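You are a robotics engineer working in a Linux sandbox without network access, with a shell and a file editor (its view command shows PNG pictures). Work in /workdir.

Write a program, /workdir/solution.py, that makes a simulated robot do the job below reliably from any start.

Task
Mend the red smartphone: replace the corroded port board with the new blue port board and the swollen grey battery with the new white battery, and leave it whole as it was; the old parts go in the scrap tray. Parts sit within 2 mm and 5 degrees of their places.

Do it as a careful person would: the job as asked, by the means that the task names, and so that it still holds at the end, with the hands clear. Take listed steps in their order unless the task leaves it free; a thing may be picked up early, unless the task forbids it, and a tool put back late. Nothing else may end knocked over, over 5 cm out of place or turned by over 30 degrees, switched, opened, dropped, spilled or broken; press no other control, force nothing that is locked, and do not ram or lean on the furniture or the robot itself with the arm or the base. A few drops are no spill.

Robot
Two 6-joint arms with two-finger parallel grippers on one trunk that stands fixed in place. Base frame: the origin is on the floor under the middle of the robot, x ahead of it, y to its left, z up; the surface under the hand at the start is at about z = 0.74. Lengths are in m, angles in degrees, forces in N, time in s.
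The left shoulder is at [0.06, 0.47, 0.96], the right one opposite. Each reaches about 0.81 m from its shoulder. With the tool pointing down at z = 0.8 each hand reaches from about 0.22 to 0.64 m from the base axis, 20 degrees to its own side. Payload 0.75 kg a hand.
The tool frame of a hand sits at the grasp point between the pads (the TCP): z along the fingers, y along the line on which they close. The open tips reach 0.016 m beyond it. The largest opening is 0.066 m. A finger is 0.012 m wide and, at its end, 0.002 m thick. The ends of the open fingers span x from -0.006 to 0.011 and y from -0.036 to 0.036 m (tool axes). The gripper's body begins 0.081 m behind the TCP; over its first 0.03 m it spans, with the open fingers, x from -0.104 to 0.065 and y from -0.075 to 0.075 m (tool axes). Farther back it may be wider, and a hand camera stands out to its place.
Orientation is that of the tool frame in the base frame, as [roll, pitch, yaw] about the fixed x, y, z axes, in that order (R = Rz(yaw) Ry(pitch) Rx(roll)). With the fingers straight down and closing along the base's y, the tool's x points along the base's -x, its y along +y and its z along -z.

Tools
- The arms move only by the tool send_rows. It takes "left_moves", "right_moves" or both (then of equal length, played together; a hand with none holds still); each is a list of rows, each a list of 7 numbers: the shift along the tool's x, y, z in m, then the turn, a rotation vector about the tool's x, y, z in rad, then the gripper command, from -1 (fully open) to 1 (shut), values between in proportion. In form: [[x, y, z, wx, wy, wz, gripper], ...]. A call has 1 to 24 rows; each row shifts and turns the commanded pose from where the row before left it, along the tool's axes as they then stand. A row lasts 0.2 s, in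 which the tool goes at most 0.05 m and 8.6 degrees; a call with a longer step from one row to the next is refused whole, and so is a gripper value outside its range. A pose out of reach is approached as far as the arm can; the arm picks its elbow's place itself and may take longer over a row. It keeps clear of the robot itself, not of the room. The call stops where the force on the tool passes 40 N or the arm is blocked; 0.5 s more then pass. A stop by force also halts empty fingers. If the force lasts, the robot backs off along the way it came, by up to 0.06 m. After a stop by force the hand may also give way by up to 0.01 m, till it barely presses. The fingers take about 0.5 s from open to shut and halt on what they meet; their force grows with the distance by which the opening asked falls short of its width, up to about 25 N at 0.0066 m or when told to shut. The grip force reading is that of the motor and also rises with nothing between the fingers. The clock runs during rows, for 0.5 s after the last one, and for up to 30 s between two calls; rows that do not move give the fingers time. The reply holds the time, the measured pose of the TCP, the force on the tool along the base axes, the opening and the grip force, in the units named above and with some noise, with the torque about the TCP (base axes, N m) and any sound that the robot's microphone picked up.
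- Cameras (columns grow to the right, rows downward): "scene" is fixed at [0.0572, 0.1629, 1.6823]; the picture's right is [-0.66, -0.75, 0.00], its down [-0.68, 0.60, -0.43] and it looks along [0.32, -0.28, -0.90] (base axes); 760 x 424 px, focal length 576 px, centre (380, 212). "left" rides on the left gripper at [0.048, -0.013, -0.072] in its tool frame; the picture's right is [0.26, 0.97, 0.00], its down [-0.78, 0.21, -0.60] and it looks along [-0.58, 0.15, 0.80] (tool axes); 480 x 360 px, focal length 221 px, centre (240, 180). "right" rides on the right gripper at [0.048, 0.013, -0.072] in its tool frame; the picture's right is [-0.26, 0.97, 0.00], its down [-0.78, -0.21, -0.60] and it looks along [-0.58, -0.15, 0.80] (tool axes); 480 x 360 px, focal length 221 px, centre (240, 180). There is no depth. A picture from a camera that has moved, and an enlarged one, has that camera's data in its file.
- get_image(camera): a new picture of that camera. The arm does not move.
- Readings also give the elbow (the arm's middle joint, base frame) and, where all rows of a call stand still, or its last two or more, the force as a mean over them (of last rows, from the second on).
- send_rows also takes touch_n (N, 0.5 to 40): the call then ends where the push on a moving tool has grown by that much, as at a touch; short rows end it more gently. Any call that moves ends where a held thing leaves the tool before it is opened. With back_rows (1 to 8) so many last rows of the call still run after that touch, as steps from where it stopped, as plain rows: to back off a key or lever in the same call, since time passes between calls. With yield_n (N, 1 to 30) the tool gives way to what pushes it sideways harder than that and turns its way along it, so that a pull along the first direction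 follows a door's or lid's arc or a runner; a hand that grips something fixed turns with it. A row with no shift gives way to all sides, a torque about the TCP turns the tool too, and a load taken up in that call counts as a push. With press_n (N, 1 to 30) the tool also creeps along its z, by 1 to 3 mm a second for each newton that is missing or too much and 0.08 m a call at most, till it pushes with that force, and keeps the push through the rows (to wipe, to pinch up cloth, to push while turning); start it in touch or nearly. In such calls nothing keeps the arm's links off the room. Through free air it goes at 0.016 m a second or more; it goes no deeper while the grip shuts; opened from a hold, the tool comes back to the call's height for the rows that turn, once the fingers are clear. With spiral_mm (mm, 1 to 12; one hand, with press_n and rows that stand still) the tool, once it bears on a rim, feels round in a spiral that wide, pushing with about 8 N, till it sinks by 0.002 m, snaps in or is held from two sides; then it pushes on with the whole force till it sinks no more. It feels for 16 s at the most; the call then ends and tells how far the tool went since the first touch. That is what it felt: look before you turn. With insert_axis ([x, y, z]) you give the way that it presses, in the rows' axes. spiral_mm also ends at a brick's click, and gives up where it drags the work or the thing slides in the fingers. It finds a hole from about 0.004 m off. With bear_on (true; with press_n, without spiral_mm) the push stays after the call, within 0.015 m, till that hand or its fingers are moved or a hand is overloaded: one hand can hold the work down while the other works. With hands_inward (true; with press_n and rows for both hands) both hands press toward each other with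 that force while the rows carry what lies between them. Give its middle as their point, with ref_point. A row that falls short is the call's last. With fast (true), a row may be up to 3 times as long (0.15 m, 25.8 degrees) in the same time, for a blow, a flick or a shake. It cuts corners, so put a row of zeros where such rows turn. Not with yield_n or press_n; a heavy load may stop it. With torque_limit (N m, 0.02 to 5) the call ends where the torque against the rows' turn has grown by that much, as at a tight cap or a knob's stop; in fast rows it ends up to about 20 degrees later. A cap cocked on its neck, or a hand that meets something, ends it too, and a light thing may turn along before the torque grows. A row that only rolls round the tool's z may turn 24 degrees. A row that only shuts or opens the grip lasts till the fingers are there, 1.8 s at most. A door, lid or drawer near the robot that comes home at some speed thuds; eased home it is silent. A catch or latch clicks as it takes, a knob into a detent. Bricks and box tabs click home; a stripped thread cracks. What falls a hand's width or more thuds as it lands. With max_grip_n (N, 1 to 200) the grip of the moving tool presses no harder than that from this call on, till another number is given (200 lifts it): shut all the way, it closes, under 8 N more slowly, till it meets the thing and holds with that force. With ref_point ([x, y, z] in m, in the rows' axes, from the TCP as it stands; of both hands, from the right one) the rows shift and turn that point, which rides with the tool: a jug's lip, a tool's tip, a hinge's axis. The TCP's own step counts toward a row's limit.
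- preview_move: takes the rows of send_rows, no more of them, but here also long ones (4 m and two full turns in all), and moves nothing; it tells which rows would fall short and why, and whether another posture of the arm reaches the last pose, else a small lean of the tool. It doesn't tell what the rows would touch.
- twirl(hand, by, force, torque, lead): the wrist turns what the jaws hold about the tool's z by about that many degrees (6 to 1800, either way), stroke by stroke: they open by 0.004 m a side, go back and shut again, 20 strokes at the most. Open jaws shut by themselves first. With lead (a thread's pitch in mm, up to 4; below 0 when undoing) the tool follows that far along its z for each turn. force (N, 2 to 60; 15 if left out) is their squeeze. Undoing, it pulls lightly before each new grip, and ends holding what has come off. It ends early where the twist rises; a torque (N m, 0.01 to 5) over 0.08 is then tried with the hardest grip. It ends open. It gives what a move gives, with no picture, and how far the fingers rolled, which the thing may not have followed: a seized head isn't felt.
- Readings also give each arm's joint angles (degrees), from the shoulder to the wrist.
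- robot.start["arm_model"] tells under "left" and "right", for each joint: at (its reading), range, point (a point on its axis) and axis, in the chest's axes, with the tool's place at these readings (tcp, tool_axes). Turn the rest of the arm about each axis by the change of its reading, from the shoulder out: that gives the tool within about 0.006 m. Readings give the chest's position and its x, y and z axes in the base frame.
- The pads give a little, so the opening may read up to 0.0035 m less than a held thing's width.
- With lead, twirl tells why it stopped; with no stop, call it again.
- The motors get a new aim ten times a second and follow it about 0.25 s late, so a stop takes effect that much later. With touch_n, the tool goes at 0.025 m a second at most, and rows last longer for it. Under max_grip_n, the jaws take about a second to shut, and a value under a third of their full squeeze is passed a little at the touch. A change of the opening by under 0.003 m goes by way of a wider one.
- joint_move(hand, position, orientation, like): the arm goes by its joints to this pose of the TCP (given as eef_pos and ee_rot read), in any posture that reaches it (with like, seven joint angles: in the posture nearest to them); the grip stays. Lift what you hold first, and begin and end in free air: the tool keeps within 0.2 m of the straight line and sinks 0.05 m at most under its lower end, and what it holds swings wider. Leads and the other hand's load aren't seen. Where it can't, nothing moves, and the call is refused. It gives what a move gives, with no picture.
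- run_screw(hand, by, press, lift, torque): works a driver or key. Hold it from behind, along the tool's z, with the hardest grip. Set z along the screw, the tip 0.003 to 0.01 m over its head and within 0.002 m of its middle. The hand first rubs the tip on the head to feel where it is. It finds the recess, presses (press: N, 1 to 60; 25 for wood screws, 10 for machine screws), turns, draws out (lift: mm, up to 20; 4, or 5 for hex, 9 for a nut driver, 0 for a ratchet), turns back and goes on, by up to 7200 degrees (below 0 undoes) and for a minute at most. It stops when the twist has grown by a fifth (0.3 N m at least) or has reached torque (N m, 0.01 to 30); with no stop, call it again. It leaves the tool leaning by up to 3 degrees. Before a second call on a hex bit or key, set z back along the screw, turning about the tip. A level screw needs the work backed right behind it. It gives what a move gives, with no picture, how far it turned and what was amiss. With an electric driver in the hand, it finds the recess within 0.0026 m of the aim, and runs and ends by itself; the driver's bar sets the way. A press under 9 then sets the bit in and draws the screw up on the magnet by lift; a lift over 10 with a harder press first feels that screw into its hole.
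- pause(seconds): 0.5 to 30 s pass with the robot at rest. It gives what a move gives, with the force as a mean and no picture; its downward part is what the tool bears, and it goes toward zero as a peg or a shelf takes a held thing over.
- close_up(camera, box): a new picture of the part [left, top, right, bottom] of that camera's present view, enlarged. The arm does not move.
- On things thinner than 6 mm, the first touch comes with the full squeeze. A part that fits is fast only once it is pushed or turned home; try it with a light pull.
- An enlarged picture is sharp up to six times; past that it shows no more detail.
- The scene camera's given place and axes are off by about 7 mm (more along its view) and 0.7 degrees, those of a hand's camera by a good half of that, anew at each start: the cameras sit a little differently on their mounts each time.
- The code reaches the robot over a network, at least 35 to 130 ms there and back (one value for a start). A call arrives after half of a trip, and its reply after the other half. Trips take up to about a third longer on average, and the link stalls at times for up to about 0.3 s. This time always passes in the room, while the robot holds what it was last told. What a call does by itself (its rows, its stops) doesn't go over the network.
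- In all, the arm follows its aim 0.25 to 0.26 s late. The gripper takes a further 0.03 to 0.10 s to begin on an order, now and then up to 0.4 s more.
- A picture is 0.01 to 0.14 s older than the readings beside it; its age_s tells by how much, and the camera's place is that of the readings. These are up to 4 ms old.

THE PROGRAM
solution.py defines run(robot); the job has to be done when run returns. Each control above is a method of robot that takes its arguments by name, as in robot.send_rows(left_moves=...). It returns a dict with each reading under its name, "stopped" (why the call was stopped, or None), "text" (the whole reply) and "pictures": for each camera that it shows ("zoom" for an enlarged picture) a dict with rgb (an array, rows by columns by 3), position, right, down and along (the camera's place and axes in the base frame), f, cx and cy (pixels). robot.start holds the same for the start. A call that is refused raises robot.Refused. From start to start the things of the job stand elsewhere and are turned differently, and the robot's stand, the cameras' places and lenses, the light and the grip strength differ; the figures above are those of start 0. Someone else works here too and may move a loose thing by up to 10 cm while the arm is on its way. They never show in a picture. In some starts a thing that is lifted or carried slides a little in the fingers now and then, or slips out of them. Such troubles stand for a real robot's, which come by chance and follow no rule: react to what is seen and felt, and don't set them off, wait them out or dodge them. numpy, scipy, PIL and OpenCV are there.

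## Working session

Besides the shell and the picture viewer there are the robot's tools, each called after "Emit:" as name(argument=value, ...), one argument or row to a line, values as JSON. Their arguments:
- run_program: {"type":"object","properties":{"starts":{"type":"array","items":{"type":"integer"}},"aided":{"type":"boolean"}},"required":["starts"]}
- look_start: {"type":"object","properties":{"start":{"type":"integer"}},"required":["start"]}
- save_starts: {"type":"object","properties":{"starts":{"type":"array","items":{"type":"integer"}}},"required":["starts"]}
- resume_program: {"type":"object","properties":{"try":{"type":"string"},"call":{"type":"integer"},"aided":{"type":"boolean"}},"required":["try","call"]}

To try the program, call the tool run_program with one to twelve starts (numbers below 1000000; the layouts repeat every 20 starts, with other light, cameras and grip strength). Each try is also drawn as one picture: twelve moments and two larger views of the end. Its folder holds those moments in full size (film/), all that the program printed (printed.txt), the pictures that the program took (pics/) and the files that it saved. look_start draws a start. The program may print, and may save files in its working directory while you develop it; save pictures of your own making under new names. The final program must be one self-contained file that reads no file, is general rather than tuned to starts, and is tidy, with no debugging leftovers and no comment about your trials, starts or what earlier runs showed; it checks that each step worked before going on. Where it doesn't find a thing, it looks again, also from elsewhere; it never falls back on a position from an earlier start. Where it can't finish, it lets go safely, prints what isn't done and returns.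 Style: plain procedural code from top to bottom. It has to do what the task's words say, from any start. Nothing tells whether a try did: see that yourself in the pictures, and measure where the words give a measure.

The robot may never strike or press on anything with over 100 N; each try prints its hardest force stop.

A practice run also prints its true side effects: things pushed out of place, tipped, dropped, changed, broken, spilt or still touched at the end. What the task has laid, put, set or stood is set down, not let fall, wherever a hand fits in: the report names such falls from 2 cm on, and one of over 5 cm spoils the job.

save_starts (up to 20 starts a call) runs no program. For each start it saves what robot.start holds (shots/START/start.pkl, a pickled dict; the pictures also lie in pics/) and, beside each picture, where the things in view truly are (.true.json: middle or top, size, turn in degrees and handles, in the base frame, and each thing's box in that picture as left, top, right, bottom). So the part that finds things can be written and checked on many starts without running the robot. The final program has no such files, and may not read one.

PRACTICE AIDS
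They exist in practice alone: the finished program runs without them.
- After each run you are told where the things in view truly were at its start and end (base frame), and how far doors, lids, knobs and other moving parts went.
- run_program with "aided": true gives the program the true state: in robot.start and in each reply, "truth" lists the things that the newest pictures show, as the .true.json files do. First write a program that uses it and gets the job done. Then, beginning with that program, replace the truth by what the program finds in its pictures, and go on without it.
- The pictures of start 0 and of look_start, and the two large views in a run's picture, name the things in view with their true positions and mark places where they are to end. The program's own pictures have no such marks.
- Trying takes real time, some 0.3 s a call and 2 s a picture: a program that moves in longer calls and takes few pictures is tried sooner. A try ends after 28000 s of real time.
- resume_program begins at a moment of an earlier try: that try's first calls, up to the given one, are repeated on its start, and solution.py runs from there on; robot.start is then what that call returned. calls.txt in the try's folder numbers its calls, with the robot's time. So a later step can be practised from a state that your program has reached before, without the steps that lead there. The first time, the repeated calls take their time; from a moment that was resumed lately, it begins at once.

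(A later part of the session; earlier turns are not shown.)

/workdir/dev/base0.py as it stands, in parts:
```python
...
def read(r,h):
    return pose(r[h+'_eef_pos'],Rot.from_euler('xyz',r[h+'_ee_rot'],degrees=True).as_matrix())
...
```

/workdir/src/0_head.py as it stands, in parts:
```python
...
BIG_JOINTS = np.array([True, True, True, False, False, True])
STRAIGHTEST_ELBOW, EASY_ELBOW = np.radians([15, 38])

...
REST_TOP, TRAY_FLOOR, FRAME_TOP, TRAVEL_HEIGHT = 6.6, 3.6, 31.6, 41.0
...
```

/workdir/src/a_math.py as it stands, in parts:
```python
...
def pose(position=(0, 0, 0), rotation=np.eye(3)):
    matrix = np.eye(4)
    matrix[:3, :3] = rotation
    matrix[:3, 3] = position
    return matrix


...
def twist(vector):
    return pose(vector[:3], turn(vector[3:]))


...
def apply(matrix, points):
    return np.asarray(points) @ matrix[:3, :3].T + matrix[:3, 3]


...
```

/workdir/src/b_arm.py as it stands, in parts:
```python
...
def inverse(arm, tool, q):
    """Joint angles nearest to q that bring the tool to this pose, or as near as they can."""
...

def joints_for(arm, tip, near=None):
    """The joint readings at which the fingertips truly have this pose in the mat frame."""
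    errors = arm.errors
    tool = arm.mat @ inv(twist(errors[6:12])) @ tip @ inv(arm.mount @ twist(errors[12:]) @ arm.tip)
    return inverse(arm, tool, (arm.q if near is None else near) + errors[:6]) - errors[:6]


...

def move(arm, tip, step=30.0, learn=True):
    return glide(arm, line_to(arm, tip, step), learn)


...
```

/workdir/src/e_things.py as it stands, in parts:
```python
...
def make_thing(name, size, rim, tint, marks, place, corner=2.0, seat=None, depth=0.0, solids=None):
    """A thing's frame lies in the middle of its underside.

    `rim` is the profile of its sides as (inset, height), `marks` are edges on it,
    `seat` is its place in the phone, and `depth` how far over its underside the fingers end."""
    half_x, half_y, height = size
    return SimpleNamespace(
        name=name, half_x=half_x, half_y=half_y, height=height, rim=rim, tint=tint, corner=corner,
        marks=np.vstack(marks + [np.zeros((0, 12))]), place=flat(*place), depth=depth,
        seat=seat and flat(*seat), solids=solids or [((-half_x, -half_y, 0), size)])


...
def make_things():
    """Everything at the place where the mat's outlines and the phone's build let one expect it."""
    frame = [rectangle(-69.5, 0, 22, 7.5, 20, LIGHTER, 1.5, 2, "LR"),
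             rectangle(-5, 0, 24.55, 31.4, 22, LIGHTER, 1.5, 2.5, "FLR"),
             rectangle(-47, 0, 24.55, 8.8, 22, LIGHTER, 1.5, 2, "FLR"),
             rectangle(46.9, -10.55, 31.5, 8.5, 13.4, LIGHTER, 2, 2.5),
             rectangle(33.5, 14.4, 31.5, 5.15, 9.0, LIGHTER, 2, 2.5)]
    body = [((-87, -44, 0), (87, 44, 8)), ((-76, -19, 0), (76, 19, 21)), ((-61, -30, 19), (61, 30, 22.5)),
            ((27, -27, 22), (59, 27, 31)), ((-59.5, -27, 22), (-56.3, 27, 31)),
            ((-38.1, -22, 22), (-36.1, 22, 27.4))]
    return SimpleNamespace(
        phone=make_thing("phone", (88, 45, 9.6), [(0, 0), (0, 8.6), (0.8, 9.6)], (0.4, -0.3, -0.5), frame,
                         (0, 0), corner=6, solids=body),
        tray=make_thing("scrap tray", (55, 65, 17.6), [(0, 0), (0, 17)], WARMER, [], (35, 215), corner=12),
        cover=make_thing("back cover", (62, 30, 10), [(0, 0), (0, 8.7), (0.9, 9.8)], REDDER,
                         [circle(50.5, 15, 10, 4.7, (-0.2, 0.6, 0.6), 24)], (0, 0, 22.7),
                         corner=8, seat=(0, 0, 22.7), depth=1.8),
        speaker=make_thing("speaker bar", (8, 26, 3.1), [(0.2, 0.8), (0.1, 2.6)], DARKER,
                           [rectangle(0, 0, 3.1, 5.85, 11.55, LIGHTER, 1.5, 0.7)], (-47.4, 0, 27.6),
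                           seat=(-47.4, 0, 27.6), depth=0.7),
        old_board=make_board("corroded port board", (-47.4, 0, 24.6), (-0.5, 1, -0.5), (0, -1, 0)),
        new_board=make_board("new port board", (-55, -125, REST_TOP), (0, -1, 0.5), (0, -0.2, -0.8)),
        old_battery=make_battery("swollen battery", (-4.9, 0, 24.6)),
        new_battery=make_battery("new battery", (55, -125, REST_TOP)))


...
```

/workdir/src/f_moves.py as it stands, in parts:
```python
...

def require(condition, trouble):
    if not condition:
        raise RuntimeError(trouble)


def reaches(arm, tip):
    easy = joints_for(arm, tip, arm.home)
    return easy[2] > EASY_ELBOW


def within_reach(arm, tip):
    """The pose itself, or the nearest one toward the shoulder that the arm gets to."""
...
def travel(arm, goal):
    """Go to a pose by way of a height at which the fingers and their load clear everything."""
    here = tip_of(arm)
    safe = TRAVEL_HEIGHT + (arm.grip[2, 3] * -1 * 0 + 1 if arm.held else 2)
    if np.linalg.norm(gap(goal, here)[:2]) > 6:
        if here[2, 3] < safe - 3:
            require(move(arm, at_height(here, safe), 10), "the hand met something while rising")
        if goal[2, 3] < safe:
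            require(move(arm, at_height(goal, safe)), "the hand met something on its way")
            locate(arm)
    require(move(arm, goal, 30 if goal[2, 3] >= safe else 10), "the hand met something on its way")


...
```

Emit:
run_program(
  starts=[2,4,7],
)

```text
start 2: the program crashed; ended at 149 s after 156 calls; force stops 1, the hardest at 40 N; side effects: mend phone is still touched; picture: runs/014_start2/film.png
truly, at the start (base frame, m): new blue port board middle [0.308, -0.125, 0.756], turned -90.0 degrees; new white battery middle [0.418, -0.125, 0.757], turned -90.0 degrees; red back cover middle [0.363, 0.0, 0.776], turned -90.0 degrees; scrap tray top [0.398, 0.215, 0.752], turned -90.0 degrees; clamped phone middle [0.363, 0.0, 0.764], turned -90.0 degrees; blue work board middle [0.363, 0.0, 0.747], turned -90.0 degrees; scrap tray middle [0.398, 0.215, 0.757], turned -90.0 degrees; repair leaflet middle [0.632, -0.021, 0.873], turned -85.0 degrees
truly, at the end (base frame, m): new blue port board middle [0.308, -0.125, 0.756], turned -90.0 degrees; new white battery middle [0.418, -0.125, 0.757], turned -90.0 degrees; red back cover middle [0.363, -0.234, 0.753], turned -90.0 degrees; corroded port board middle [0.367, 0.214, 0.753], turned -90.0 degrees; swollen grey battery middle [0.41, 0.215, 0.754], turned -90.0 degrees; scrap tray top [0.398, 0.215, 0.752], turned -90.0 degrees; clamped phone middle [0.361, 0.009, 0.764], turned -96.0 degrees; blue work board middle [0.363, 0.0, 0.747], turned -90.0 degrees; scrap tray middle [0.398, 0.215, 0.757], turned -90.0 degrees; repair leaflet middle [0.632, -0.021, 0.873], turned -85.0 degrees
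]
   m56 c127 corroded port board  True 108 0.84 [-47.35  -0.03  25.08  -0.14  -0.01  -0.01]
lift corroded port board 3 [ 0.47 -1.28  7.55]
   m58 c138 corroded port board HELD True 98 0.75 [-46.91  -0.08  39.1   -0.32   0.4   -0.05]
   l59 c141 left False 22 1.0 jump [0. 0. 0.] tip [ 19.06 215.48  43.96]
   m60 c142 scrap tray  True 102 0.97 [ 34.62 213.93  -0.64  -0.17  -0.78   0.04]
   l61 c144 left False 23 1.0 jump [0. 0. 0.] tip [  2.85 213.89  41.33]
   l62 c146 left False 19 1.0 jump [0. 0. 0.] tip [  3.96 214.14  10.02]
   m63 c146 corroded port board HELD False 0 0.0 [  3.94 214.9   10.48   0.17  -0.01   0.24]
set down corroded port board 1 [-0.07 -0.19  0.48]
   l64 c152 left False 22 1.0 jump [0. 0. 0.] tip [  3.88 213.64  20.71]
   m65 c152 corroded port board  False 0 0.0 [  3.55 213.71   4.08   0.06   0.1    0.22]
done corroded port board False [-0.07 -0.19  0.48  0.06  0.1   0.18]
== new port board seat left 0
   c155 reply ['stops so far: 1, the hardest at 40 N', 'stopped in row 3 (left hand): the force on the tool passed its limit at 40 N (the readings are from after the stop); the commanded pose is now the measured one']
stopped: stopped in row 3 (left hand): the force on the tool passed its limit at 40 N (the readings are from after the stop); the commanded pose is now the measured one
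   c156 reply ['stops so far: 1, the hardest at 40 N']
Traceback (most recent call last):
  File "/workdir/dev/devlib.py", line 74, in dev_run
    try: _run(SPY[0])
         ~~~~^^^^^^^^
  File "/workdir/src/g_job.py", line 54, in run
    transfer(arms, thing, where)
    ~~~~~~~~^^^^^^^^^^^^^^^^^^^^
  File "/workdir/src/g_job.py", line 29, in transfer
    find(arm, thing, lean)
    ~~~~^^^^^^^^^^^^^^^^^^
  File "/workdir/src/f_moves.py", line 135, in find
    travel(arm, view_of(arm, thing.place, lean, back))
    ~~~~~~^^^^^^^^^^^^^^^^^^^^^^^^^^^^^^^^^^^^^^^^^^^^
  File "/workdir/src/f_moves.py", line 38, in travel
    require(move(arm, goal, 30 if goal[2, 3] >= safe else 10), "the hand met something on its way")
    ~~~~~~~^^^^^^^^^^^^^^^^^^^^^^^^^^^^^^^^^^^^^^^^^^^^^^^^^^^^^^^^^^^^^^^^^^^^^^^^^^^^^^^^^^^^^^^^
  File "/workdir/src/f_moves.py", line 5, in require
    raise RuntimeError(trouble)
RuntimeError: the hand met something on its way

start 4: the program crashed; ended at 72 s after 73 calls; force stops 1, the hardest at 40 N; side effects: mend old cell is still touched; mend phone is still touched; picture: runs/014_start4/film.png
truly, at the start (base frame, m): new blue port board middle [0.308, -0.175, 0.756], turned -90.0 degrees; new white battery middle [0.418, -0.175, 0.757], turned -90.0 degrees; red back cover middle [0.363, -0.05, 0.776], turned -90.0 degrees; scrap tray top [0.398, 0.165, 0.752], turned -90.0 degrees; scrap tray middle [0.398, 0.165, 0.757], turned -90.0 degrees; clamped phone middle [0.363, -0.05, 0.764], turned -90.0 degrees; blue work board middle [0.363, -0.05, 0.747], turned -90.0 degrees; repair leaflet middle [0.661, -0.038, 0.873], turned -90.0 degrees
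truly, at the end (base frame, m): new blue port board middle [0.314, -0.177, 0.756], turned -89.0 degrees; new white battery middle [0.418, -0.175, 0.757], turned -90.0 degrees; black speaker bar middle [0.313, -0.058, 0.778], turned -87.0 degrees; red back cover middle [0.362, -0.285, 0.753], turned -90.0 degrees; swollen grey battery middle [0.372, 0.009, 0.806], turned -66.0 degrees; scrap tray top [0.398, 0.165, 0.752], turned -90.0 degrees; clamped phone middle [0.36, -0.055, 0.764], turned -87.0 degrees; blue work board middle [0.363, -0.05, 0.747], turned -90.0 degrees; scrap tray middle [0.398, 0.165, 0.757], turned -90.0 degrees; repair leaflet middle [0.661, -0.038, 0.873], turned -90.0 degrees
-233.29    8.66   -0.18   -0.13    0.15]
set down back cover 1 [ 0.39  0.66 -0.09]
   m18 c48 back cover  True 113 0.95 [  -0.75 -234.18   -0.81   -0.96    0.13    0.15]
done back cover True [-0.75  0.82 -0.81 -0.95  0.13  0.15]
== swollen battery tray right 4
   l19 c51 right True 153 0.9 jump [-1.89 -0.25  0.15] tip [-8.74  1.53 48.66]
   m20 c52 phone  True 179 0.95 [ 0.02  0.2   0.48 -0.07  0.28  0.06]
   m21 c53 swollen battery  True 102 0.89 [-5.21  0.21 24.79  0.04  0.09  0.03]
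   m23 c57 phone  True 158 0.98 [-0.05  0.23  0.5  -0.09  0.35  0.03]
   m24 c58 swollen battery  True 102 0.89 [-5.18  0.3  24.9  -0.01  0.03 -0.  ]
lift swollen battery 3 [0.73 0.3  7.96]
   m26 c65 swollen battery HELD True 87 0.89 [-5.43 -1.4  37.9  -0.37  0.25 -0.29]
   l27 c69 right True 50 0.93 jump [-0.78  1.32 -0.11] tip [-36.51  70.56 137.39]
   m28 c70 scrap tray  True 34 1.0 [ 35.58 216.09  -0.13  -1.28  -0.39  -0.34]
   c72 reply ['stops so far: 1, the hardest at 40 N', 'stopped in row 8 (right hand): the force on the tool passed its limit at 40 N (the readings are from after the stop); the commanded pose is now the measured one']
stopped: stopped in row 8 (right hand): the force on the tool passed its limit at 40 N (the readings are from after the stop); the commanded pose is now the measured one
   c73 reply ['stops so far: 1, the hardest at 40 N']
Traceback (most recent call last):
  File "/workdir/dev/devlib.py", line 74, in dev_run
    try: _run(SPY[0])
         ~~~~^^^^^^^^
  File "/workdir/src/g_job.py", line 54, in run
    transfer(arms, thing, where)
    ~~~~~~~~^^^^^^^^^^^^^^^^^^^^
  File "/workdir/src/g_job.py", line 36, in transfer
    set_down(arm, target_of(things, thing, where))
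    ~~~~~~~~^^^^^^^^^^^^^^^^^^^^^^^^^^^^^^^^^^^^^^
  File "/workdir/src/f_moves.py", line 249, in set_down
    travel(arm, shifted(target, z=7) @ inv(arm.grip))
    ~~~~~~^^^^^^^^^^^^^^^^^^^^^^^^^^^^^^^^^^^^^^^^^^^
  File "/workdir/src/f_moves.py", line 36, in travel
    require(move(arm, at_height(goal, safe)), "the hand met something on its way")
    ~~~~~~~^^^^^^^^^^^^^^^^^^^^^^^^^^^^^^^^^^^^^^^^^^^^^^^^^^^^^^^^^^^^^^^^^^^^^^^
  File "/workdir/src/f_moves.py", line 5, in require
    raise RuntimeError(trouble)
RuntimeError: the hand met something on its way

start 7: the program crashed; ended at 107 s after 101 calls; force stops 0; side effects: none; picture: runs/014_start7/film.png
truly, at the start (base frame, m): new blue port board middle [0.408, -0.125, 0.756], turned -90.0 degrees; new white battery middle [0.518, -0.125, 0.757], turned -90.0 degrees; red back cover middle [0.463, 0.0, 0.776], turned -90.0 degrees; scrap tray top [0.498, 0.215, 0.752], turned -90.0 degrees; clamped phone middle [0.463, 0.0, 0.764], turned -90.0 degrees; blue work board middle [0.463, 0.0, 0.747], turned -90.0 degrees; scrap tray middle [0.498, 0.215, 0.757], turned -90.0 degrees
truly, at the end (base frame, m): new blue port board middle [0.408, -0.125, 0.756], turned -90.0 degrees; new white battery middle [0.518, -0.125, 0.757], turned -90.0 degrees; black speaker bar middle [0.415, 0.0, 0.778], turned -90.0 degrees; red back cover middle [0.46, -0.236, 0.753], turned -90.0 degrees; corroded port board middle [0.415, 0.0, 0.774], turned -90.0 degrees; swollen grey battery middle [0.457, 0.001, 0.775], turned -90.0 degrees; scrap tray top [0.498, 0.215, 0.752], turned -90.0 degrees; clamped phone middle [0.463, 0.0, 0.764], turned -90.0 degrees; blue work board middle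 [0.463, 0.0, 0.747], turned -90.0 degrees; scrap tray middle [0.498, 0.215, 0.757], turned -90.0 degrees; repair leaflet middle [0.721, 0.113, 0.873], turned -91.0 degrees
 388 0.93 jump [-1.58  0.68  0.02] tip [-72.54 -29.7  169.12]
   l2 c9 right True 395 0.94 jump [-4.37  0.83 -0.06] tip [ -93.44 -118.48  130.34]
== back cover (0, -235, 0) right 12
   m6 c19 phone  True 118 0.99 [ 0.41  0.14  0.22 -0.17  0.28 -0.07]
   m7 c20 back cover  True 137 0.94 [ 0.64  0.13 22.37  0.01  0.05 -0.11]
   m10 c26 phone  True 90 0.99 [ 1.87  0.14  0.45 -0.02  0.27 -0.05]
   m11 c27 back cover  True 115 0.93 [ 1.06  0.13 22.56 -0.26  0.32 -0.1 ]
   c39 reply ['heard: pop']
lift back cover 6 [ 1.47  0.45 10.02]
   m13 c43 back cover HELD True 101 0.93 [ 1.65 -0.5  34.26 -0.99  0.46 -0.18]
   m16 c49 back cover HELD True 102 0.94 [  -1.16 -234.82    5.89   -0.22    0.15    0.34]
set down back cover 1 [-1.73 -0.72 -0.3 ]
   m18 c55 back cover  True 115 0.93 [  -2.25 -235.73   -0.72   -0.55    0.05    0.22]
done back cover True [-2.25 -0.73 -0.72 -0.55  0.05  0.22]
== swollen battery tray left 0
   l19 c59 left True 327 0.96 jump [ 8.44 -7.88 -7.19] tip [-66.54  25.7  163.46]
   l20 c61 left True 216 0.94 jump [ 1.88 -0.82 -1.09] tip [-89.17 119.58 128.84]
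   l21 c63 left True 103 1.0 jump [-1.1   0.28  0.63] tip [-30.87 151.19 110.6 ]
   m24 c71 phone  True 146 0.98 [-0.2   0.4   0.53 -0.12  0.25  0.05]
   m25 c72 swollen battery  True 84 0.9 [-4.94  0.35 24.78  0.21  0.13  0.12]
   m28 c78 phone  True 205 0.98 [ 0.02  0.33  0.57 -0.12  0.35 -0.04]
   m29 c79 swollen battery  True 103 0.9 [-5.52  0.67 24.82  0.11  0.22  0.  ]
Traceback (most recent call last):
  File "/workdir/dev/devlib.py", line 74, in dev_run
    try: _run(SPY[0])
         ~~~~^^^^^^^^
  File "/workdir/src/g_job.py", line 54, in run
    transfer(arms, thing, where)
    ~~~~~~~~^^^^^^^^^^^^^^^^^^^^
  File "/workdir/src/g_job.py", line 30, in transfer
    pick_up(arm, thing, lean)
    ~~~~~~~^^^^^^^^^^^^^^^^^^
  File "/workdir/src/f_moves.py", line 218, in pick_up
    require(np.linalg.norm(miss[:2]) < 3 and -1.0 < miss[2] < 1.2, f"the fingers did not get down beside the {thing.name}")
    ~~~~~~~^^^^^^^^^^^^^^^^^^^^^^^^^^^^^^^^^^^^^^^^^^^^^^^^^^^^^^^^^^^^^^^^^^^^^^^^^^^^^^^^^^^^^^^^^^^^^^^^^^^^^^^^^^^^^^^^
  File "/workdir/src/f_moves.py", line 5, in require
    raise RuntimeError(trouble)
RuntimeError: the fingers did not get down beside the swollen battery
```

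```bash
cd /workdir; cat runs/014_start2/printed.txt | head -70; python3 - <<'EOF'
import sys; sys.path.insert(0,'/workdir/dev')
from devlib import *
L=pickle.load(open('runs/014_start7/log.pkl','rb'));s=L[-1]['state']
print(s['points'],s['axes'],s['tool'],np.degrees(s['home']))
print(np.degrees(s['q']),np.degrees(s['errors'][:6]))
lag=pickle.load(open('runs/014_start7/lag.pkl','rb'))
for l in lag[-22:]: print(np.degrees(l['q0']),np.degrees(l['path'][-1]-l['q0']),np.degrees(l['q']-l['q0']))
EOF
```

```text
   m0 c5 back cover  True 82 0.91 [-41.98  52.45  26.51   2.34   2.99  -5.36]
   l1 c7 right True 364 0.89 jump [-3.44 11.82 -4.49] tip [-76.38 -17.57 164.71]
   l2 c9 right True 383 0.91 jump [-6.76  1.42 -0.58] tip [ -96.09 -118.76  128.02]
== back cover (0, -235, 0) right 0
   l5 c18 right True 175 0.99 jump [ 0.5  -1.12  0.35] tip [-23.12  -3.35  44.41]
   m6 c19 phone  True 115 0.97 [ 0.67  0.02  0.3  -0.28  0.33  0.03]
   m7 c20 back cover  True 137 0.94 [ 0.62  0.02 22.41 -0.21  0.16  0.  ]
   m10 c26 phone  True 93 0.91 [ 2.13  0.22  0.34 -0.03  0.34  0.02]
   m11 c27 back cover  True 114 0.93 [ 0.7   0.23 22.39 -0.62  0.19  0.04]
   c33 reply ['heard: pop']
lift back cover 3 [0.51 0.27 5.71]
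   m13 c35 back cover HELD True 105 0.95 [-0.55 -1.15 35.02 -0.57  0.5   0.06]
   m16 c40 back cover HELD True 102 0.94 [   1.57 -234.45    6.74   -0.28   -0.29    0.24]
set down back cover 1 [ 0.83  0.86 -0.27]
   m18 c47 back cover  True 117 0.94 [   0.65 -234.02   -0.61   -0.52   -0.12   -0.06]
done back cover True [ 0.65  0.98 -0.61 -0.51 -0.12 -0.06]
== swollen battery tray left 0
   l19 c51 left True 264 0.85 jump [  9.01 -23.64   4.81] tip [-59.86   5.9  173.36]
   l20 c53 left True 213 0.92 jump [-4.21 -0.16  0.42] tip [-93.2  120.21 132.15]
   l21 c55 left True 95 0.95 jump [ 0.68  3.   -1.43] tip [-30.38 154.9  108.12]
   m24 c63 phone  True 156 0.99 [ 0.02  0.26  0.44 -0.01  0.14 -0.05]
   m25 c64 swollen battery  True 104 0.91 [-5.08  0.33 24.8   0.21  0.16  0.09]
   m27 c68 phone  True 153 0.98 [ 0.15  0.12  0.4   0.03  0.19 -0.06]
   m28 c69 swollen battery  True 99 0.87 [-5.06  0.17 24.92  0.21  0.15  0.09]
lift swollen battery 6 [-0.2  -0.58  8.29]
   m30 c77 swollen battery HELD True 84 0.87 [-5.62  0.49 36.56  0.25  0.18  0.08]
   l31 c80 left False 23 1.0 jump [0. 0. 0.] tip [ 20.79 215.3   44.22]
   m32 c81 scrap tray  True 103 1.0 [ 34.67 214.26  -1.03  -0.1   -0.7    0.13]
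   l33 c83 left False 20 1.0 jump [0. 0. 0.] tip [ 48.14 214.49  41.31]
   l34 c85 left False 15 1.0 jump [0. 0. 0.] tip [ 49.32 213.81   9.51]
   m35 c85 swollen battery HELD False 0 0.0 [ 48.71 213.96   9.55  -0.08  -0.05  -0.01]
set down swollen battery 1 [-1.06  0.49  0.22]
   l36 c90 left False 19 1.0 jump [0. 0. 0.] tip [ 46.93 214.69  21.89]
   m37 c90 swollen battery  False 0 0.0 [ 47.61 214.78   3.82   0.09   0.27   0.16]
done swollen battery False [-1.06  0.49  0.22  0.09  0.26  0.04]
== speaker bar (-70, 110, 6.6) left 0
   m39 c93 phone  True 251 0.93 [ 0.17  0.16  0.27 -0.    0.24  0.  ]
   m40 c94 speaker bar  True 94 0.72 [-47.13   0.27  27.8    2.32  -0.32   0.93]
   m42 c97 phone  True 243 0.93 [0.18 0.14 0.28 0.08 0.27 0.  ]
   m43 c98 speaker bar  True 90 0.7 [-47.08   0.13  27.75   0.58  -0.23   0.25]
   c104 reply ['heard: pop']
lift speaker bar 3 [ 0.56 -1.27  8.75]
   m45 c107 speaker bar HELD True 106 0.88 [-46.74  -0.39  44.09  -0.47  -0.23  -0.12]
   m48 c112 speaker bar HELD True 104 0.87 [-69.37 108.98  13.3   -0.1    0.22  -0.12]
set down speaker bar 1 [ 1.03 -0.03  0.53]
   m50 c119 speaker bar  True 127 0.98 [-69.31 109.76   7.24  -0.4    0.1    0.03]
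done speaker bar True [ 0.69 -0.24  0.64 -0.4   0.1   0.03]
== corroded port board tray left 0
   m52 c122 phone  True 255 0.94 [ 0.2   0.1   0.26 -0.03  0.31  0.07]
   m53 c123 corroded port board  True 111 0.87 [-47.4    0.08  25.19  -0.16   0.32   0.01]
   m55 c126 phone  True 248 0.96 [0.24 0.08 0.28 0.04 0.37 0.1 ]
   m56 c127 corroded port board  True 108 0.84 [-47.35  -0.03  25.08  -0.14  -0.01  -0.01]
lift corroded port board 3 [ 0.47 -1.28  7.55]
   m58 c138 corroded port board HELD True 98 0.75 [-46.91  -0.08  39.1   -0.32   0.4   -0.05]
   l59 c141 left False 22 1.0 jump [0. 0. 0.] tip [ 19.06 215.48  43.96]
   m60 c142 scrap tray  True 102 0.97 [ 34.62 213.93  -0.64  -0.17  -0.78   0.04]
   l61 c144 left False 23 1.0 jump [0. 0. 0.] tip [  2.85 213.89  41.33]
   l62 c146 left False 19 1.0 jump [0. 0. 0.] tip [  3.96 214.14  10.02]
   m63 c146 corroded port board HELD False 0 0.0 [  3.94 214.9   10.48   0.17  -0.01   0.24]
set down corroded port board 1 [-0.07 -0.19  0.48]
   l64 c152 left False 22 1.0 jump [0. 0. 0.] tip [  3.88 213.64  20.71]
   m65 c152 corroded port board  False 0 0.0 [  3.55 213.71   4.08   0.06   0.1    0.22]
done corroded port board False [-0.07 -0.19  0.48  0.06  0.1   0.18]
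== new port board seat left 0
   c155 reply ['stops so far: 1, the hardest at 40 N', 'stopped in row 3 (left hand): the force on the tool passed its limit at 40 N (the readings are from after the stop); the commanded pose is now the measured one']
stopped: stopped in row 3 (left hand): the force on the tool passed its limit at 40 N (the readings are from after the stop); the commanded pose is now the measured one
   c156 reply ['stops so far: 1, the hardest at 40 N']
Traceback (most recent call last):
[[  60.   469.9  912. ]
 [  60.   469.9  960. ]
 [ 134.4  338.3 1225.8]
 [ 230.8  167.7 1266.2]
 [ 279.    82.5 1286.4]
 [ 277.8   84.4 1181.6]] [[ 0.    0.   -1.  ]
 [ 0.87  0.49  0.  ]
 [ 0.87  0.49  0.  ]
 [-0.48  0.85 -0.2 ]
 [ 0.87  0.49 -0.  ]
 [ 0.01 -0.02  1.  ]] [[  -1.      0.     -0.01  276.8 ]
 [   0.      1.      0.02   86.1 ]
 [   0.01    0.02   -1.   1086.7 ]
 [   0.      0.      0.      1.  ]] [ 60.52  18.41  59.96   0.08 102.87  60.31]
[48.43 54.73 41.13  2.73 77.01 49.47] [ 0.41  0.39 -0.04 -2.46 -0.25 -0.75]
[48.46 67.52 26.96  3.13 90.74 50.01] [  0.08   6.4  -12.03  -0.22   5.59  -0.05] [ -0.02 -12.8   14.16  -0.4  -13.73  -0.54]
[48.43 54.73 41.13  2.73 77.01 49.47] [ 0.    8.41 -5.44  0.5  -1.29  0.  ] [  0.02  -2.44   7.01   0.81 -13.85  -0.35]
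[48.46 52.29 48.14  3.54 63.16 49.12] [ 0.    7.39 -5.62 -0.37  6.76  0.46] [-0.01 -2.82  5.64 -0.06 -5.29  0.1 ]
[48.45 49.46 53.78  3.48 57.87 49.22] [ 0.    8.37 -7.64 -0.29  8.99  0.4 ] [ 0.01 -1.07  2.21 -0.26 -2.69  0.25]
[48.46 48.39 55.99  3.22 55.18 49.47] [ 0.    8.73 -8.39 -0.04 10.36  0.  ] [-0.03 -0.43  0.94 -0.16 -0.9  -0.08]
[48.43 47.96 56.93  3.06 54.28 49.39] [ 0.    8.96 -8.83  0.24 10.77  0.  ] [ 0.01 -0.22  0.71  0.16 -0.87  0.05]
[48.45 47.74 57.64  3.21 53.41 49.44] [ 0.    9.02 -9.17  0.02 11.24  0.  ] [ 0.02  0.03 -0.05 -0.09  0.09  0.08]
[48.47 47.77 57.59  3.12 53.49 49.52] [ 0.    9.08 -9.24  0.04 11.19  0.  ] [-0.04 -0.09  0.25  0.11 -0.24 -0.11]
[48.43 47.68 57.84  3.23 53.26 49.41] [ 0.    9.12 -9.37  0.07 11.3   0.  ] [ 0.04 -0.02 -0.   -0.1   0.1   0.1 ]
[48.47 47.66 57.84  3.13 53.35 49.5 ] [ 0.    9.16 -9.39  0.05 11.22  0.  ] [-0.01 -0.06  0.16  0.09 -0.17 -0.07]
[48.45 47.6  58.    3.22 53.18 49.43] [ 0.    9.17 -9.45  0.   11.31  0.  ] [ 0.    0.05 -0.12  0.    0.21  0.04]
[48.46 47.65 57.88  3.23 53.39 49.47] [ 0.    9.18 -9.43 -0.02 11.18  0.  ] [ 0.03 -0.04 -0.07 -0.1   0.19  0.09]
[48.49 47.6  57.8   3.13 53.59 49.56] [ 0.    9.25 -9.41 -0.02 11.05  0.  ] [-0.03  0.   -0.1   0.14  0.16 -0.17]
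[48.46 47.61 57.7   3.27 53.75 49.39] [ 0.    9.28 -9.37 -0.06 10.94  0.  ] [ 0.01 -0.11 -0.22 -0.02  0.33  0.04]
[48.47 47.5  57.48  3.25 54.09 49.43] [ 0.    9.44 -9.24 -0.09 10.73  0.  ] [-0.    0.03 -0.23  0.02 -0.01  0.05]
[48.47 47.52 57.25  3.27 54.07 49.48] [  0.1   37.81 -42.21  -0.44  49.88   0.49] [ -0.01  18.98 -28.08  -0.49  31.38   0.8 ]
[48.46 66.5  29.17  2.78 85.45 50.28] [ 0.    1.91 -2.95  0.35 -4.   -0.41] [ -0.04 -14.88  18.39   0.55 -22.54  -0.83]
[48.42 51.62 47.56  3.33 62.91 49.45] [0.   6.25 0.   0.01 2.06 0.  ] [ -0.01  -5.47  12.34   0.27 -12.18  -0.19]
[48.41 46.16 59.89  3.6  50.73 49.27] [ 0.    7.28 -2.74 -0.15  4.33  0.  ] [-0.   -3.44  7.51  0.04 -9.62 -0.08]
[48.41 42.72 67.41  3.65 41.11 49.18] [ 0.    7.84 -3.96 -0.1   6.97  0.  ] [-0.03 -1.81  4.71  0.34 -6.05 -0.35]
[48.37 40.9  72.11  3.99 35.06 48.83] [ 0.    8.17 -5.04 -0.23  8.63  0.  ] [ 0.02 -1.13  3.07 -0.32 -4.18 -0.05]
[48.39 39.78 75.18  3.67 30.88 48.79] [ 0.    8.38 -5.76  0.12  9.87  0.  ] [ 0.01 -0.61  1.86  0.13 -2.93 -0.01]
```

```bash
cd /workdir; python3 - <<'EOF'
s=open('src/f_moves.py').read()
s=s.replace('''def reaches(arm, tip):
    easy = joints_for(arm, tip, arm.home)
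    return easy[2] > EASY_ELBOW


''','')
s=s.replace('''def require(condition, trouble):
    if not condition:
        raise RuntimeError(trouble)


''','')
s=s.replace("safe = TRAVEL_HEIGHT + (arm.grip[2, 3] * -1 * 0 + 1 if arm.held else 2)","safe = TRAVEL_HEIGHT + 2")
open('src/f_moves.py','w').write(s)
s=open('src/a_math.py').read()
s='''def require(condition, trouble):
    if not condition:
        raise RuntimeError(trouble)


'''+s
open('src/a_math.py','w').write(s)
s=open('src/b_arm.py').read()
s=s.replace('''def joints_for(arm, tip, near=None):
    """The joint readings at which the fingertips truly have this pose in the mat frame."""
    errors = arm.errors
    tool = arm.mat @ inv(twist(errors[6:12])) @ tip @ inv(arm.mount @ twist(errors[12:]) @ arm.tip)
    return inverse(arm, tool, (arm.q if near is None else near) + errors[:6]) - errors[:6]
''','''def tool_for(arm, tip):
    """The true tool pose in the base frame for a pose of the fingertips in the mat frame."""
    return arm.mat @ inv(twist(arm.errors[6:12])) @ tip @ inv(arm.mount @ twist(arm.errors[12:]) @ arm.tip)


def joints_for(arm, tip, near):
    """The joint readings at which the fingertips truly have this pose."""
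    return inverse(arm, tool_for(arm, tip), near + arm.errors[:6]) - arm.errors[:6]


def reaches(arm, tip, spare=18.0):
    """Whether the arm gets to a pose with so many mm to spare."""
    shoulder, elbow, wrist = arm.points[[1, 2, 4]]
    length = np.linalg.norm(elbow - shoulder) + np.linalg.norm(wrist - elbow)
    return np.linalg.norm(apply(tool_for(arm, tip) @ inv(arm.tool), wrist) - shoulder) < length - spare
''')
s=s.replace('''def move(arm, tip, step=30.0, learn=True):
''','''def move(arm, tip, step=30.0, learn=True):
    require(reaches(arm, tip, 5), "the place is out of the arm's reach")
''')
open('src/b_arm.py','w').write(s)
s=open('src/0_head.py').read()
s=s.replace('STRAIGHTEST_ELBOW, EASY_ELBOW = np.radians([15, 38])','STRAIGHTEST_ELBOW = np.radians(15)')
open('src/0_head.py','w').write(s)
s=open('src/e_things.py').read()
s=s.replace('''WARMER, [], (35, 215), corner=12),''','''WARMER, [], (35, 215),
                        corner=12, solids=[((-55, -65, 0), (55, 65, 2))] + walls),''')
s=s.replace('''    return SimpleNamespace(
        phone=''','''    walls = [((-55, y - 2, 0), (55, y + 2, 17)) for y in (-63, 63)] + [((x - 2, -65, 0), (x + 2, 65, 17)) for x in (-53, 53)]
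    return SimpleNamespace(
        phone=''')
open('src/e_things.py','w').write(s)
EOF
grep -n "fell short\|short" runs/014_start7/printed.txt | head; python3 -c "import solution"
```

```text
(no output)
```

Emit:
run_program(
  starts=[2,4,7,9],
)

```text
start 2: the program crashed; ended at 107 s after 115 calls; force stops 0; side effects: none; picture: runs/015_start2/film.png
truly, at the start (base frame, m): new blue port board middle [0.308, -0.125, 0.756], turned -90.0 degrees; new white battery middle [0.418, -0.125, 0.757], turned -90.0 degrees; red back cover middle [0.363, 0.0, 0.776], turned -90.0 degrees; scrap tray top [0.398, 0.215, 0.752], turned -90.0 degrees; clamped phone middle [0.363, 0.0, 0.764], turned -90.0 degrees; blue work board middle [0.363, 0.0, 0.747], turned -90.0 degrees; scrap tray middle [0.398, 0.215, 0.757], turned -90.0 degrees; repair leaflet middle [0.632, -0.021, 0.873], turned -85.0 degrees
truly, at the end (base frame, m): new blue port board middle [0.308, -0.125, 0.756], turned -90.0 degrees; new white battery middle [0.418, -0.125, 0.757], turned -90.0 degrees; black speaker bar middle [0.311, 0.1, 0.75], turned -84.0 degrees; red back cover middle [0.365, -0.234, 0.753], turned -90.0 degrees; corroded port board middle [0.315, 0.0, 0.774], turned -90.0 degrees; swollen grey battery middle [0.412, 0.214, 0.754], turned -90.0 degrees; scrap tray top [0.398, 0.215, 0.752], turned -90.0 degrees; clamped phone middle [0.363, 0.0, 0.764], turned -90.0 degrees; blue work board middle [0.363, 0.0, 0.747], turned -90.0 degrees; scrap tray middle [0.398, 0.215, 0.757], turned -90.0 degrees; repair leaflet middle [0.632, -0.021, 0.873], turned -85.0 degrees
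ip [ 19.56 216.59  45.14]
   m32 c82 scrap tray  True 103 0.99 [ 34.13 214.56  -0.76  -0.17  -0.9    0.13]
   l33 c84 left False 20 1.0 jump [0. 0. 0.] tip [ 45.55 215.61  41.62]
   l34 c86 left False 16 1.0 jump [0. 0. 0.] tip [ 46.11 215.44  10.62]
   m35 c87 swollen battery HELD True 84 0.87 [ 47.31 215.58  10.75   0.06   0.05   0.21]
set down swollen battery 1 [ 0.26 -0.61  0.08]
   l36 c94 left False 19 1.0 jump [0. 0. 0.] tip [ 46.34 213.7   21.3 ]
   m37 c95 swollen battery  True 101 0.89 [ 47.93 214.12   3.43  -0.17  -0.15   0.02]
done swollen battery True [-0.2  -0.47 -0.17 -0.17 -0.15 -0.1 ]
== speaker bar (-70, 110, 6.6) left 0
   m39 c98 phone  True 255 0.94 [ 0.12  0.12  0.26 -0.03  0.29  0.01]
   m40 c99 speaker bar  True 92 0.71 [-47.23   0.08  27.92  -0.52  -0.15  -0.21]
   m42 c102 phone  True 246 0.94 [0.14 0.11 0.29 0.02 0.28 0.  ]
   m43 c103 speaker bar  True 90 0.72 [-47.15   0.1   27.84   0.63  -0.1    0.15]
   c108 reply ['heard: pop']
lift speaker bar 3 [ 0.63 -0.94  6.98]
   m45 c111 speaker bar HELD True 103 0.86 [-47.68   0.85  38.18   0.16   0.19   0.04]
   c114 reply ['stopped in row 5 (left hand): the held thing left the tool; the commanded pose is now the measured one']
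stopped: stopped in row 5 (left hand): the held thing left the tool; the commanded pose is now the measured one
Traceback (most recent call last):
  File "/workdir/dev/devlib.py", line 74, in dev_run
    try: _run(SPY[0])
         ~~~~^^^^^^^^
  File "/workdir/src/g_job.py", line 54, in run
    transfer(arms, thing, where)
    ~~~~~~~~^^^^^^^^^^^^^^^^^^^^
  File "/workdir/src/g_job.py", line 36, in transfer
    set_down(arm, target_of(things, thing, where))
    ~~~~~~~~^^^^^^^^^^^^^^^^^^^^^^^^^^^^^^^^^^^^^^
  File "/workdir/src/f_moves.py", line 239, in set_down
    travel(arm, shifted(target, z=7) @ inv(arm.grip))
    ~~~~~~^^^^^^^^^^^^^^^^^^^^^^^^^^^^^^^^^^^^^^^^^^^
  File "/workdir/src/f_moves.py", line 28, in travel
    require(move(arm, goal, 30 if goal[2, 3] >= safe else 10), "the hand met something on its way")
    ~~~~~~~^^^^^^^^^^^^^^^^^^^^^^^^^^^^^^^^^^^^^^^^^^^^^^^^^^^^^^^^^^^^^^^^^^^^^^^^^^^^^^^^^^^^^^^^
  File "/workdir/src/a_math.py", line 3, in require
    raise RuntimeError(trouble)
RuntimeError: the hand met something on its way

start 4: the program ran to its end; ended at 338 s after 351 calls; force stops 0; side effects: none; picture: runs/015_start4/film.png
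truly, at the start (base frame, m): new blue port board middle [0.308, -0.175, 0.756], turned -90.0 degrees; new white battery middle [0.418, -0.175, 0.757], turned -90.0 degrees; red back cover middle [0.363, -0.05, 0.776], turned -90.0 degrees; scrap tray top [0.398, 0.165, 0.752], turned -90.0 degrees; scrap tray middle [0.398, 0.165, 0.757], turned -90.0 degrees; clamped phone middle [0.363, -0.05, 0.764], turned -90.0 degrees; blue work board middle [0.363, -0.05, 0.747], turned -90.0 degrees; repair leaflet middle [0.661, -0.038, 0.873], turned -90.0 degrees
truly, at the end (base frame, m): red back cover middle [0.363, -0.05, 0.776], turned -90.0 degrees; corroded port board middle [0.368, 0.166, 0.753], turned -91.0 degrees; swollen grey battery middle [0.412, 0.165, 0.754], turned -91.0 degrees; scrap tray top [0.398, 0.166, 0.752], turned -91.0 degrees; clamped phone middle [0.363, -0.05, 0.764], turned -90.0 degrees; blue work board middle [0.363, -0.05, 0.747], turned -90.0 degrees; scrap tray middle [0.398, 0.166, 0.757], turned -91.0 degrees; repair leaflet middle [0.661, -0.038, 0.873], turned -90.0 degrees
47 -0.16]
   c265 reply ['heard: pop']
   m98 c268 phone  True 253 0.97 [ 0.11  0.44  0.25 -0.11  0.29 -0.26]
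   m99 c269 speaker bar  True 88 0.73 [-47.21   0.9   27.42   0.7   -0.32  -0.53]
done speaker bar True [-0.06  0.2  -0.67  0.8  -0.61 -0.27]
== new battery seat right 0
   m101 c272 new battery  True 102 0.89 [  55.23 -124.82    6.46    0.18    0.03    0.06]
   m103 c276 new battery  True 102 0.89 [  55.29 -124.85    6.55    0.16    0.05    0.07]
lift new battery 3 [-0.43 -0.42  6.45]
   m105 c284 new battery HELD True 86 0.88 [  53.98 -126.08   21.02   -0.18    0.37   -0.03]
   m108 c290 phone  True 133 1.0 [-0.04  0.44  0.53 -0.08  0.28 -0.21]
   m109 c291 new battery HELD True 88 0.9 [-5.31  0.71 41.11 -0.31  0.42 -0.17]
   m111 c294 phone  True 129 0.97 [ 0.02  0.48  0.49 -0.06  0.25 -0.19]
   m112 c295 new battery HELD True 88 0.9 [-3.51  0.74 36.84 -0.03  0.33 -0.12]
put in new battery (0, 0) True [ 0.15 -0.23  9.  ] [-0.83 -0.11 -0.14] [-0.83 -0.11 -0.14] 
  press -5 [-0.39  0.39 -0.31]
  press -10 [-0.29  0.29 -0.31]
  press -15 [-0.31  0.27 -0.35]
  press -20 [-0.18 -0.19 -0.3 ]
   m114 c308 phone  True 161 0.99 [-0.13  0.48  0.48 -0.08  0.29 -0.18]
   m115 c309 new battery  True 102 0.89 [-4.33  0.81 24.83 -0.09  0.17 -0.3 ]
done new battery True [ 0.58  0.28 -0.28 -0.01 -0.12 -0.12]
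== back cover seat right 0
   l116 c311 right True 151 1.0 jump [-0.13 -0.45 -1.31] tip [ -23.11 -235.95   45.24]
   m117 c312 back cover  True 140 0.98 [  -1.29 -234.23   -0.82   -0.66   -0.35    0.44]
   m120 c318 back cover  True 113 0.95 [  -0.76 -234.25   -0.72   -0.88    0.09    0.42]
lift back cover 3 [0.54 0.04 7.15]
   m122 c324 back cover HELD True 105 1.0 [  -0.81 -233.63   15.5    -0.48    0.51    0.53]
   m125 c329 phone  False 0 0.0 [ 1.35 -1.61 -0.08 -0.   -0.   -0.16]
   m126 c329 back cover HELD True 97 0.93 [-0.6   0.91 39.89  0.5   0.25 -0.05]
   m128 c332 phone  True 30 1.0 [ 1.37  0.58  0.27  0.02  0.   -0.19]
   m129 c332 back cover HELD True 102 0.98 [ 1.08  0.12 35.73 -0.11  0.2  -0.21]
put in back cover (0, 0) True [ 0.3   0.26 10.81] [-0.34  0.08 -0.05] [-0.34  0.08 -0.05] 
   c340 reply ['heard: snap']
  press -5 [-0.42 -0.04 -0.56]
  press -10 [-0.53  0.   -0.7 ]
  press -15 [-0.43  0.   -0.7 ]
  press -20 [-0.43 -0.08 -0.59]
   m131 c349 phone  True 106 0.99 [-0.12  0.49  0.49 -0.03  0.28 -0.13]
   m132 c350 back cover  True 114 0.96 [ 0.36  0.5  22.22 -1.04  0.15 -0.08]
done back cover True [ 0.37  0.   -0.97 -1.   -0.13  0.05]

start 7: the program ran to its end; ended at 370 s after 381 calls; force stops 0; side effects: none; picture: runs/015_start7/film.png
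truly, at the start (base frame, m): new blue port board middle [0.408, -0.125, 0.756], turned -90.0 degrees; new white battery middle [0.518, -0.125, 0.757], turned -90.0 degrees; red back cover middle [0.463, 0.0, 0.776], turned -90.0 degrees; scrap tray top [0.498, 0.215, 0.752], turned -90.0 degrees; clamped phone middle [0.463, 0.0, 0.764], turned -90.0 degrees; blue work board middle [0.463, 0.0, 0.747], turned -90.0 degrees; scrap tray middle [0.498, 0.215, 0.757], turned -90.0 degrees
truly, at the end (base frame, m): new blue port board middle [0.416, 0.001, 0.774], turned -90.0 degrees; black speaker bar middle [0.415, 0.0, 0.778], turned -90.0 degrees; red back cover middle [0.463, 0.0, 0.776], turned -90.0 degrees; corroded port board middle [0.47, 0.214, 0.753], turned -90.0 degrees; swollen grey battery middle [0.514, 0.214, 0.754], turned -90.0 degrees; scrap tray top [0.498, 0.215, 0.752], turned -90.0 degrees; clamped phone middle [0.463, 0.0, 0.764], turned -90.0 degrees; blue work board middle [0.463, 0.0, 0.747], turned -90.0 degrees; scrap tray middle [0.498, 0.215, 0.757], turned -90.0 degrees; repair leaflet middle [0.721, 0.113, 0.873], turned -91.0 degrees

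  press -20 [-0.29  0.08 -0.59]
   m97 c270 phone  True 253 0.93 [ 0.49  0.24  0.27  0.08  0.44 -0.04]
   m98 c271 speaker bar  True 85 0.77 [-47.11   0.32  27.64   0.77  -0.33   0.6 ]
done speaker bar True [-0.41  0.09 -0.59  0.69 -0.77  0.64]
== new battery seat right 12
   m100 c276 new battery  True 108 0.95 [  55.18 -124.87    6.78    0.22   -0.01    0.09]
   m102 c280 new battery  True 108 0.95 [  55.31 -124.74    6.73    0.16    0.01    0.1 ]
lift new battery 3 [-0.48 -0.61  5.73]
   m104 c288 new battery HELD True 93 0.96 [  54.79 -125.51   20.22    0.18    0.17    0.4 ]
   m107 c294 phone  True 67 0.94 [ 0.18  0.24  0.34 -0.17  0.34 -0.13]
   m108 c295 new battery HELD True 91 0.94 [-4.19  0.35 42.51  0.16  0.24 -0.13]
   m110 c298 phone  True 91 0.95 [-0.09  0.27  0.45 -0.26  0.19 -0.13]
   m111 c299 new battery HELD True 91 0.94 [-3.9   0.62 37.57  0.07  0.29 -0.27]
put in new battery (0, 0) True [ 0.24 -0.    9.4 ] [ 0.83  0.22 -0.03] [ 0.83  0.22 -0.03] 
  press -5 [ 0.88  0.16 -0.33]
  press -10 [ 0.65 -0.01 -0.45]
  press -15 [ 0.44 -0.04 -0.71]
  press -20 [ 0.08 -0.41 -0.88]
   m113 c313 phone  True 130 0.98 [-0.47  0.19  0.45 -0.06  0.11  0.01]
   m114 c314 new battery  True 104 0.91 [-4.57  0.5  25.07 -0.06  0.14 -0.15]
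done new battery True [ 0.75  0.29  0.   -0.    0.03 -0.16]
== back cover seat right 16
   l115 c316 right True 140 0.86 jump [ 0.33 -0.3  -1.24] tip [ -19.36 -234.24   44.95]
   m116 c317 back cover  True 130 0.94 [   0.09 -234.18   -0.91   -0.12   -0.02    0.01]
   m119 c323 back cover  True 115 0.93 [   0.29 -234.26   -0.56   -0.39    0.15    0.02]
lift back cover 3 [-0.94 -1.25  6.75]
   m121 c338 back cover HELD True 102 0.94 [  -0.65 -234.43   15.23   -0.13    0.48   -0.1 ]
   m123 c342 phone  False 24 1.0 [-0.47  0.63  0.29  0.02  0.02 -0.15]
   m124 c343 back cover HELD True 100 0.9 [-2.41  0.12 38.93 -0.11  0.57 -0.11]
   m126 c346 phone  False 23 1.0 [-1.42  0.16  0.68  0.07 -0.1  -0.2 ]
   m127 c347 back cover HELD True 102 0.93 [-3.31 -1.91 31.28 -0.47  0.54  0.09]
put in back cover (0, 0) True [ 0.28  0.27 11.01] [1.58 0.56 2.73] [ 1.41 -0.18  0.21] 
   c370 reply ['heard: snap']
  press -5 [ 1.34 -0.24 -0.33]
  press -10 [ 1.41 -0.19 -0.54]
  press -15 [ 1.58 -0.03 -1.27]
  press -20 [ 1.54 -0.04 -1.66]
   m129 c379 phone  True 92 0.75 [ 0.16  0.23  0.38 -0.11  0.19 -0.12]
   m130 c380 back cover  True 114 0.93 [ 1.05  0.23 22.34 -0.32  0.37 -0.29]
done back cover True [ 0.81 -0.04 -0.73 -0.21  0.18 -0.17]

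start 9: the program ran to its end; ended at 404 s after 405 calls; force stops 0; side effects: none; picture: runs/015_start9/film.png
truly, at the start (base frame, m): new blue port board middle [0.358, -0.225, 0.756], turned -90.0 degrees; new white battery middle [0.468, -0.225, 0.757], turned -90.0 degrees; red back cover middle [0.413, -0.1, 0.776], turned -90.0 degrees; scrap tray top [0.448, 0.115, 0.752], turned -90.0 degrees; scrap tray middle [0.448, 0.115, 0.757], turned -90.0 degrees; clamped phone middle [0.413, -0.1, 0.764], turned -90.0 degrees; blue work board middle [0.413, -0.1, 0.747], turned -90.0 degrees; repair leaflet middle [0.674, -0.16, 0.873], turned -91.0 degrees
truly, at the end (base frame, m): red back cover middle [0.413, -0.1, 0.778], turned -90.0 degrees; corroded port board middle [0.417, 0.113, 0.753], turned -90.0 degrees; swollen grey battery middle [0.463, 0.114, 0.754], turned -91.0 degrees; scrap tray top [0.448, 0.115, 0.752], turned -90.0 degrees; clamped phone middle [0.413, -0.1, 0.764], turned -90.0 degrees; blue work board middle [0.413, -0.1, 0.747], turned -90.0 degrees; scrap tray middle [0.448, 0.115, 0.757], turned -90.0 degrees; repair leaflet middle [0.674, -0.16, 0.873], turned -91.0 degrees
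]
  press -10 [2.3  1.36 1.18]
  press -15 [2.63 1.36 0.51]
  press -20 [ 3.29  0.52 -0.69]
   m122 c304 phone  True 254 0.97 [ 0.19 -0.02  0.36 -0.16  0.36  0.02]
   m123 c305 speaker bar  True 113 0.87 [-43.16   1.02  29.79   0.23  11.83   0.17]
done speaker bar True [ 3.88  0.98  1.54  0.37 11.42  0.1 ]
== new battery seat right 0
   l124 c307 right True 155 0.95 jump [-0.39 -1.25  0.21] tip [  55.75 -127.39   44.09]
   m125 c308 new battery  True 104 0.91 [  55.22 -124.85    6.49    0.16    0.01    0.03]
   m127 c312 new battery  True 104 0.91 [  55.32 -124.81    6.58    0.14    0.01    0.01]
lift new battery 3 [-0.27  0.2   6.24]
   m129 c321 new battery HELD True 85 0.88 [  52.77 -124.98   20.5    -0.24    0.65   -0.1 ]
   m132 c327 phone  True 104 0.97 [-0.07  0.08  0.61 -0.04  0.31  0.08]
   m133 c328 new battery HELD True 85 0.88 [-3.55 -0.35 41.09 -0.09  0.44 -0.18]
   m135 c331 phone  True 119 0.98 [0.   0.17 0.87 0.01 0.16 0.09]
   m136 c332 new battery HELD True 86 0.89 [-5.61  0.29 35.34 -0.25  0.41  0.16]
put in new battery (0, 0) True [ 0.09 -0.05  9.4 ] [0.77 1.53 2.26] [0.66 1.38 1.37] 
  press -5 [0.75 1.24 0.58]
  press -10 [ 0.68 -0.39 -2.06]
  press -15 [ 0.7  -0.37 -2.64]
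  press -20 [ 0.77 -0.41 -2.8 ]
   m138 c350 phone  True 144 0.99 [-0.19 -0.01  0.52 -0.04  0.22  0.07]
   m139 c351 new battery  True 102 0.89 [-4.38  0.07 24.79 -0.07  0.1   0.49]
done new battery True [ 0.62  0.06 -0.35 -0.03 -0.12  0.42]
== back cover seat right 0
   m141 c354 back cover  True 140 0.97 [  -0.66 -235.49   -1.11   -0.6    -0.2     0.3 ]
   m144 c360 back cover  True 121 0.98 [  -0.46 -235.56   -0.9    -0.81    0.12    0.26]
lift back cover 3 [-0.24 -0.58  6.1 ]
   m146 c369 back cover HELD True 108 0.99 [   1.21 -235.23   14.07   -0.28    0.04   -0.03]
   m149 c375 phone  True 27 1.0 [1.3  0.2  0.24 0.01 0.   0.04]
   m150 c376 back cover HELD True 105 0.96 [-0.38 -0.95 41.13  0.32  0.32  0.05]
   m152 c379 phone  True 30 1.0 [1.3  0.16 0.19 0.01 0.   0.03]
   m153 c380 back cover HELD True 104 0.95 [ 1.46  1.55 35.06 -0.09 -0.09 -0.01]
put in back cover (0, 0) True [ 0.22  0.18 10.44] [-0.35  0.05  0.55] [-0.35  0.05  0.55] 
  press -5 [0.1  0.1  0.09]
  press -10 [0.13 0.32 0.01]
  press -15 [ 0.44  0.17 -0.12]
  press -20 [ 0.59  0.07 -0.19]
   m155 c403 phone  True 97 0.76 [ 2.79  0.03  0.4  -0.02  0.33  0.09]
   m156 c404 back cover  True 112 0.9 [ 1.22 -0.12 23.61 -1.58  1.56  0.31]
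done back cover True [-1.7  -0.16  0.51 -1.56  1.22  0.24]
```

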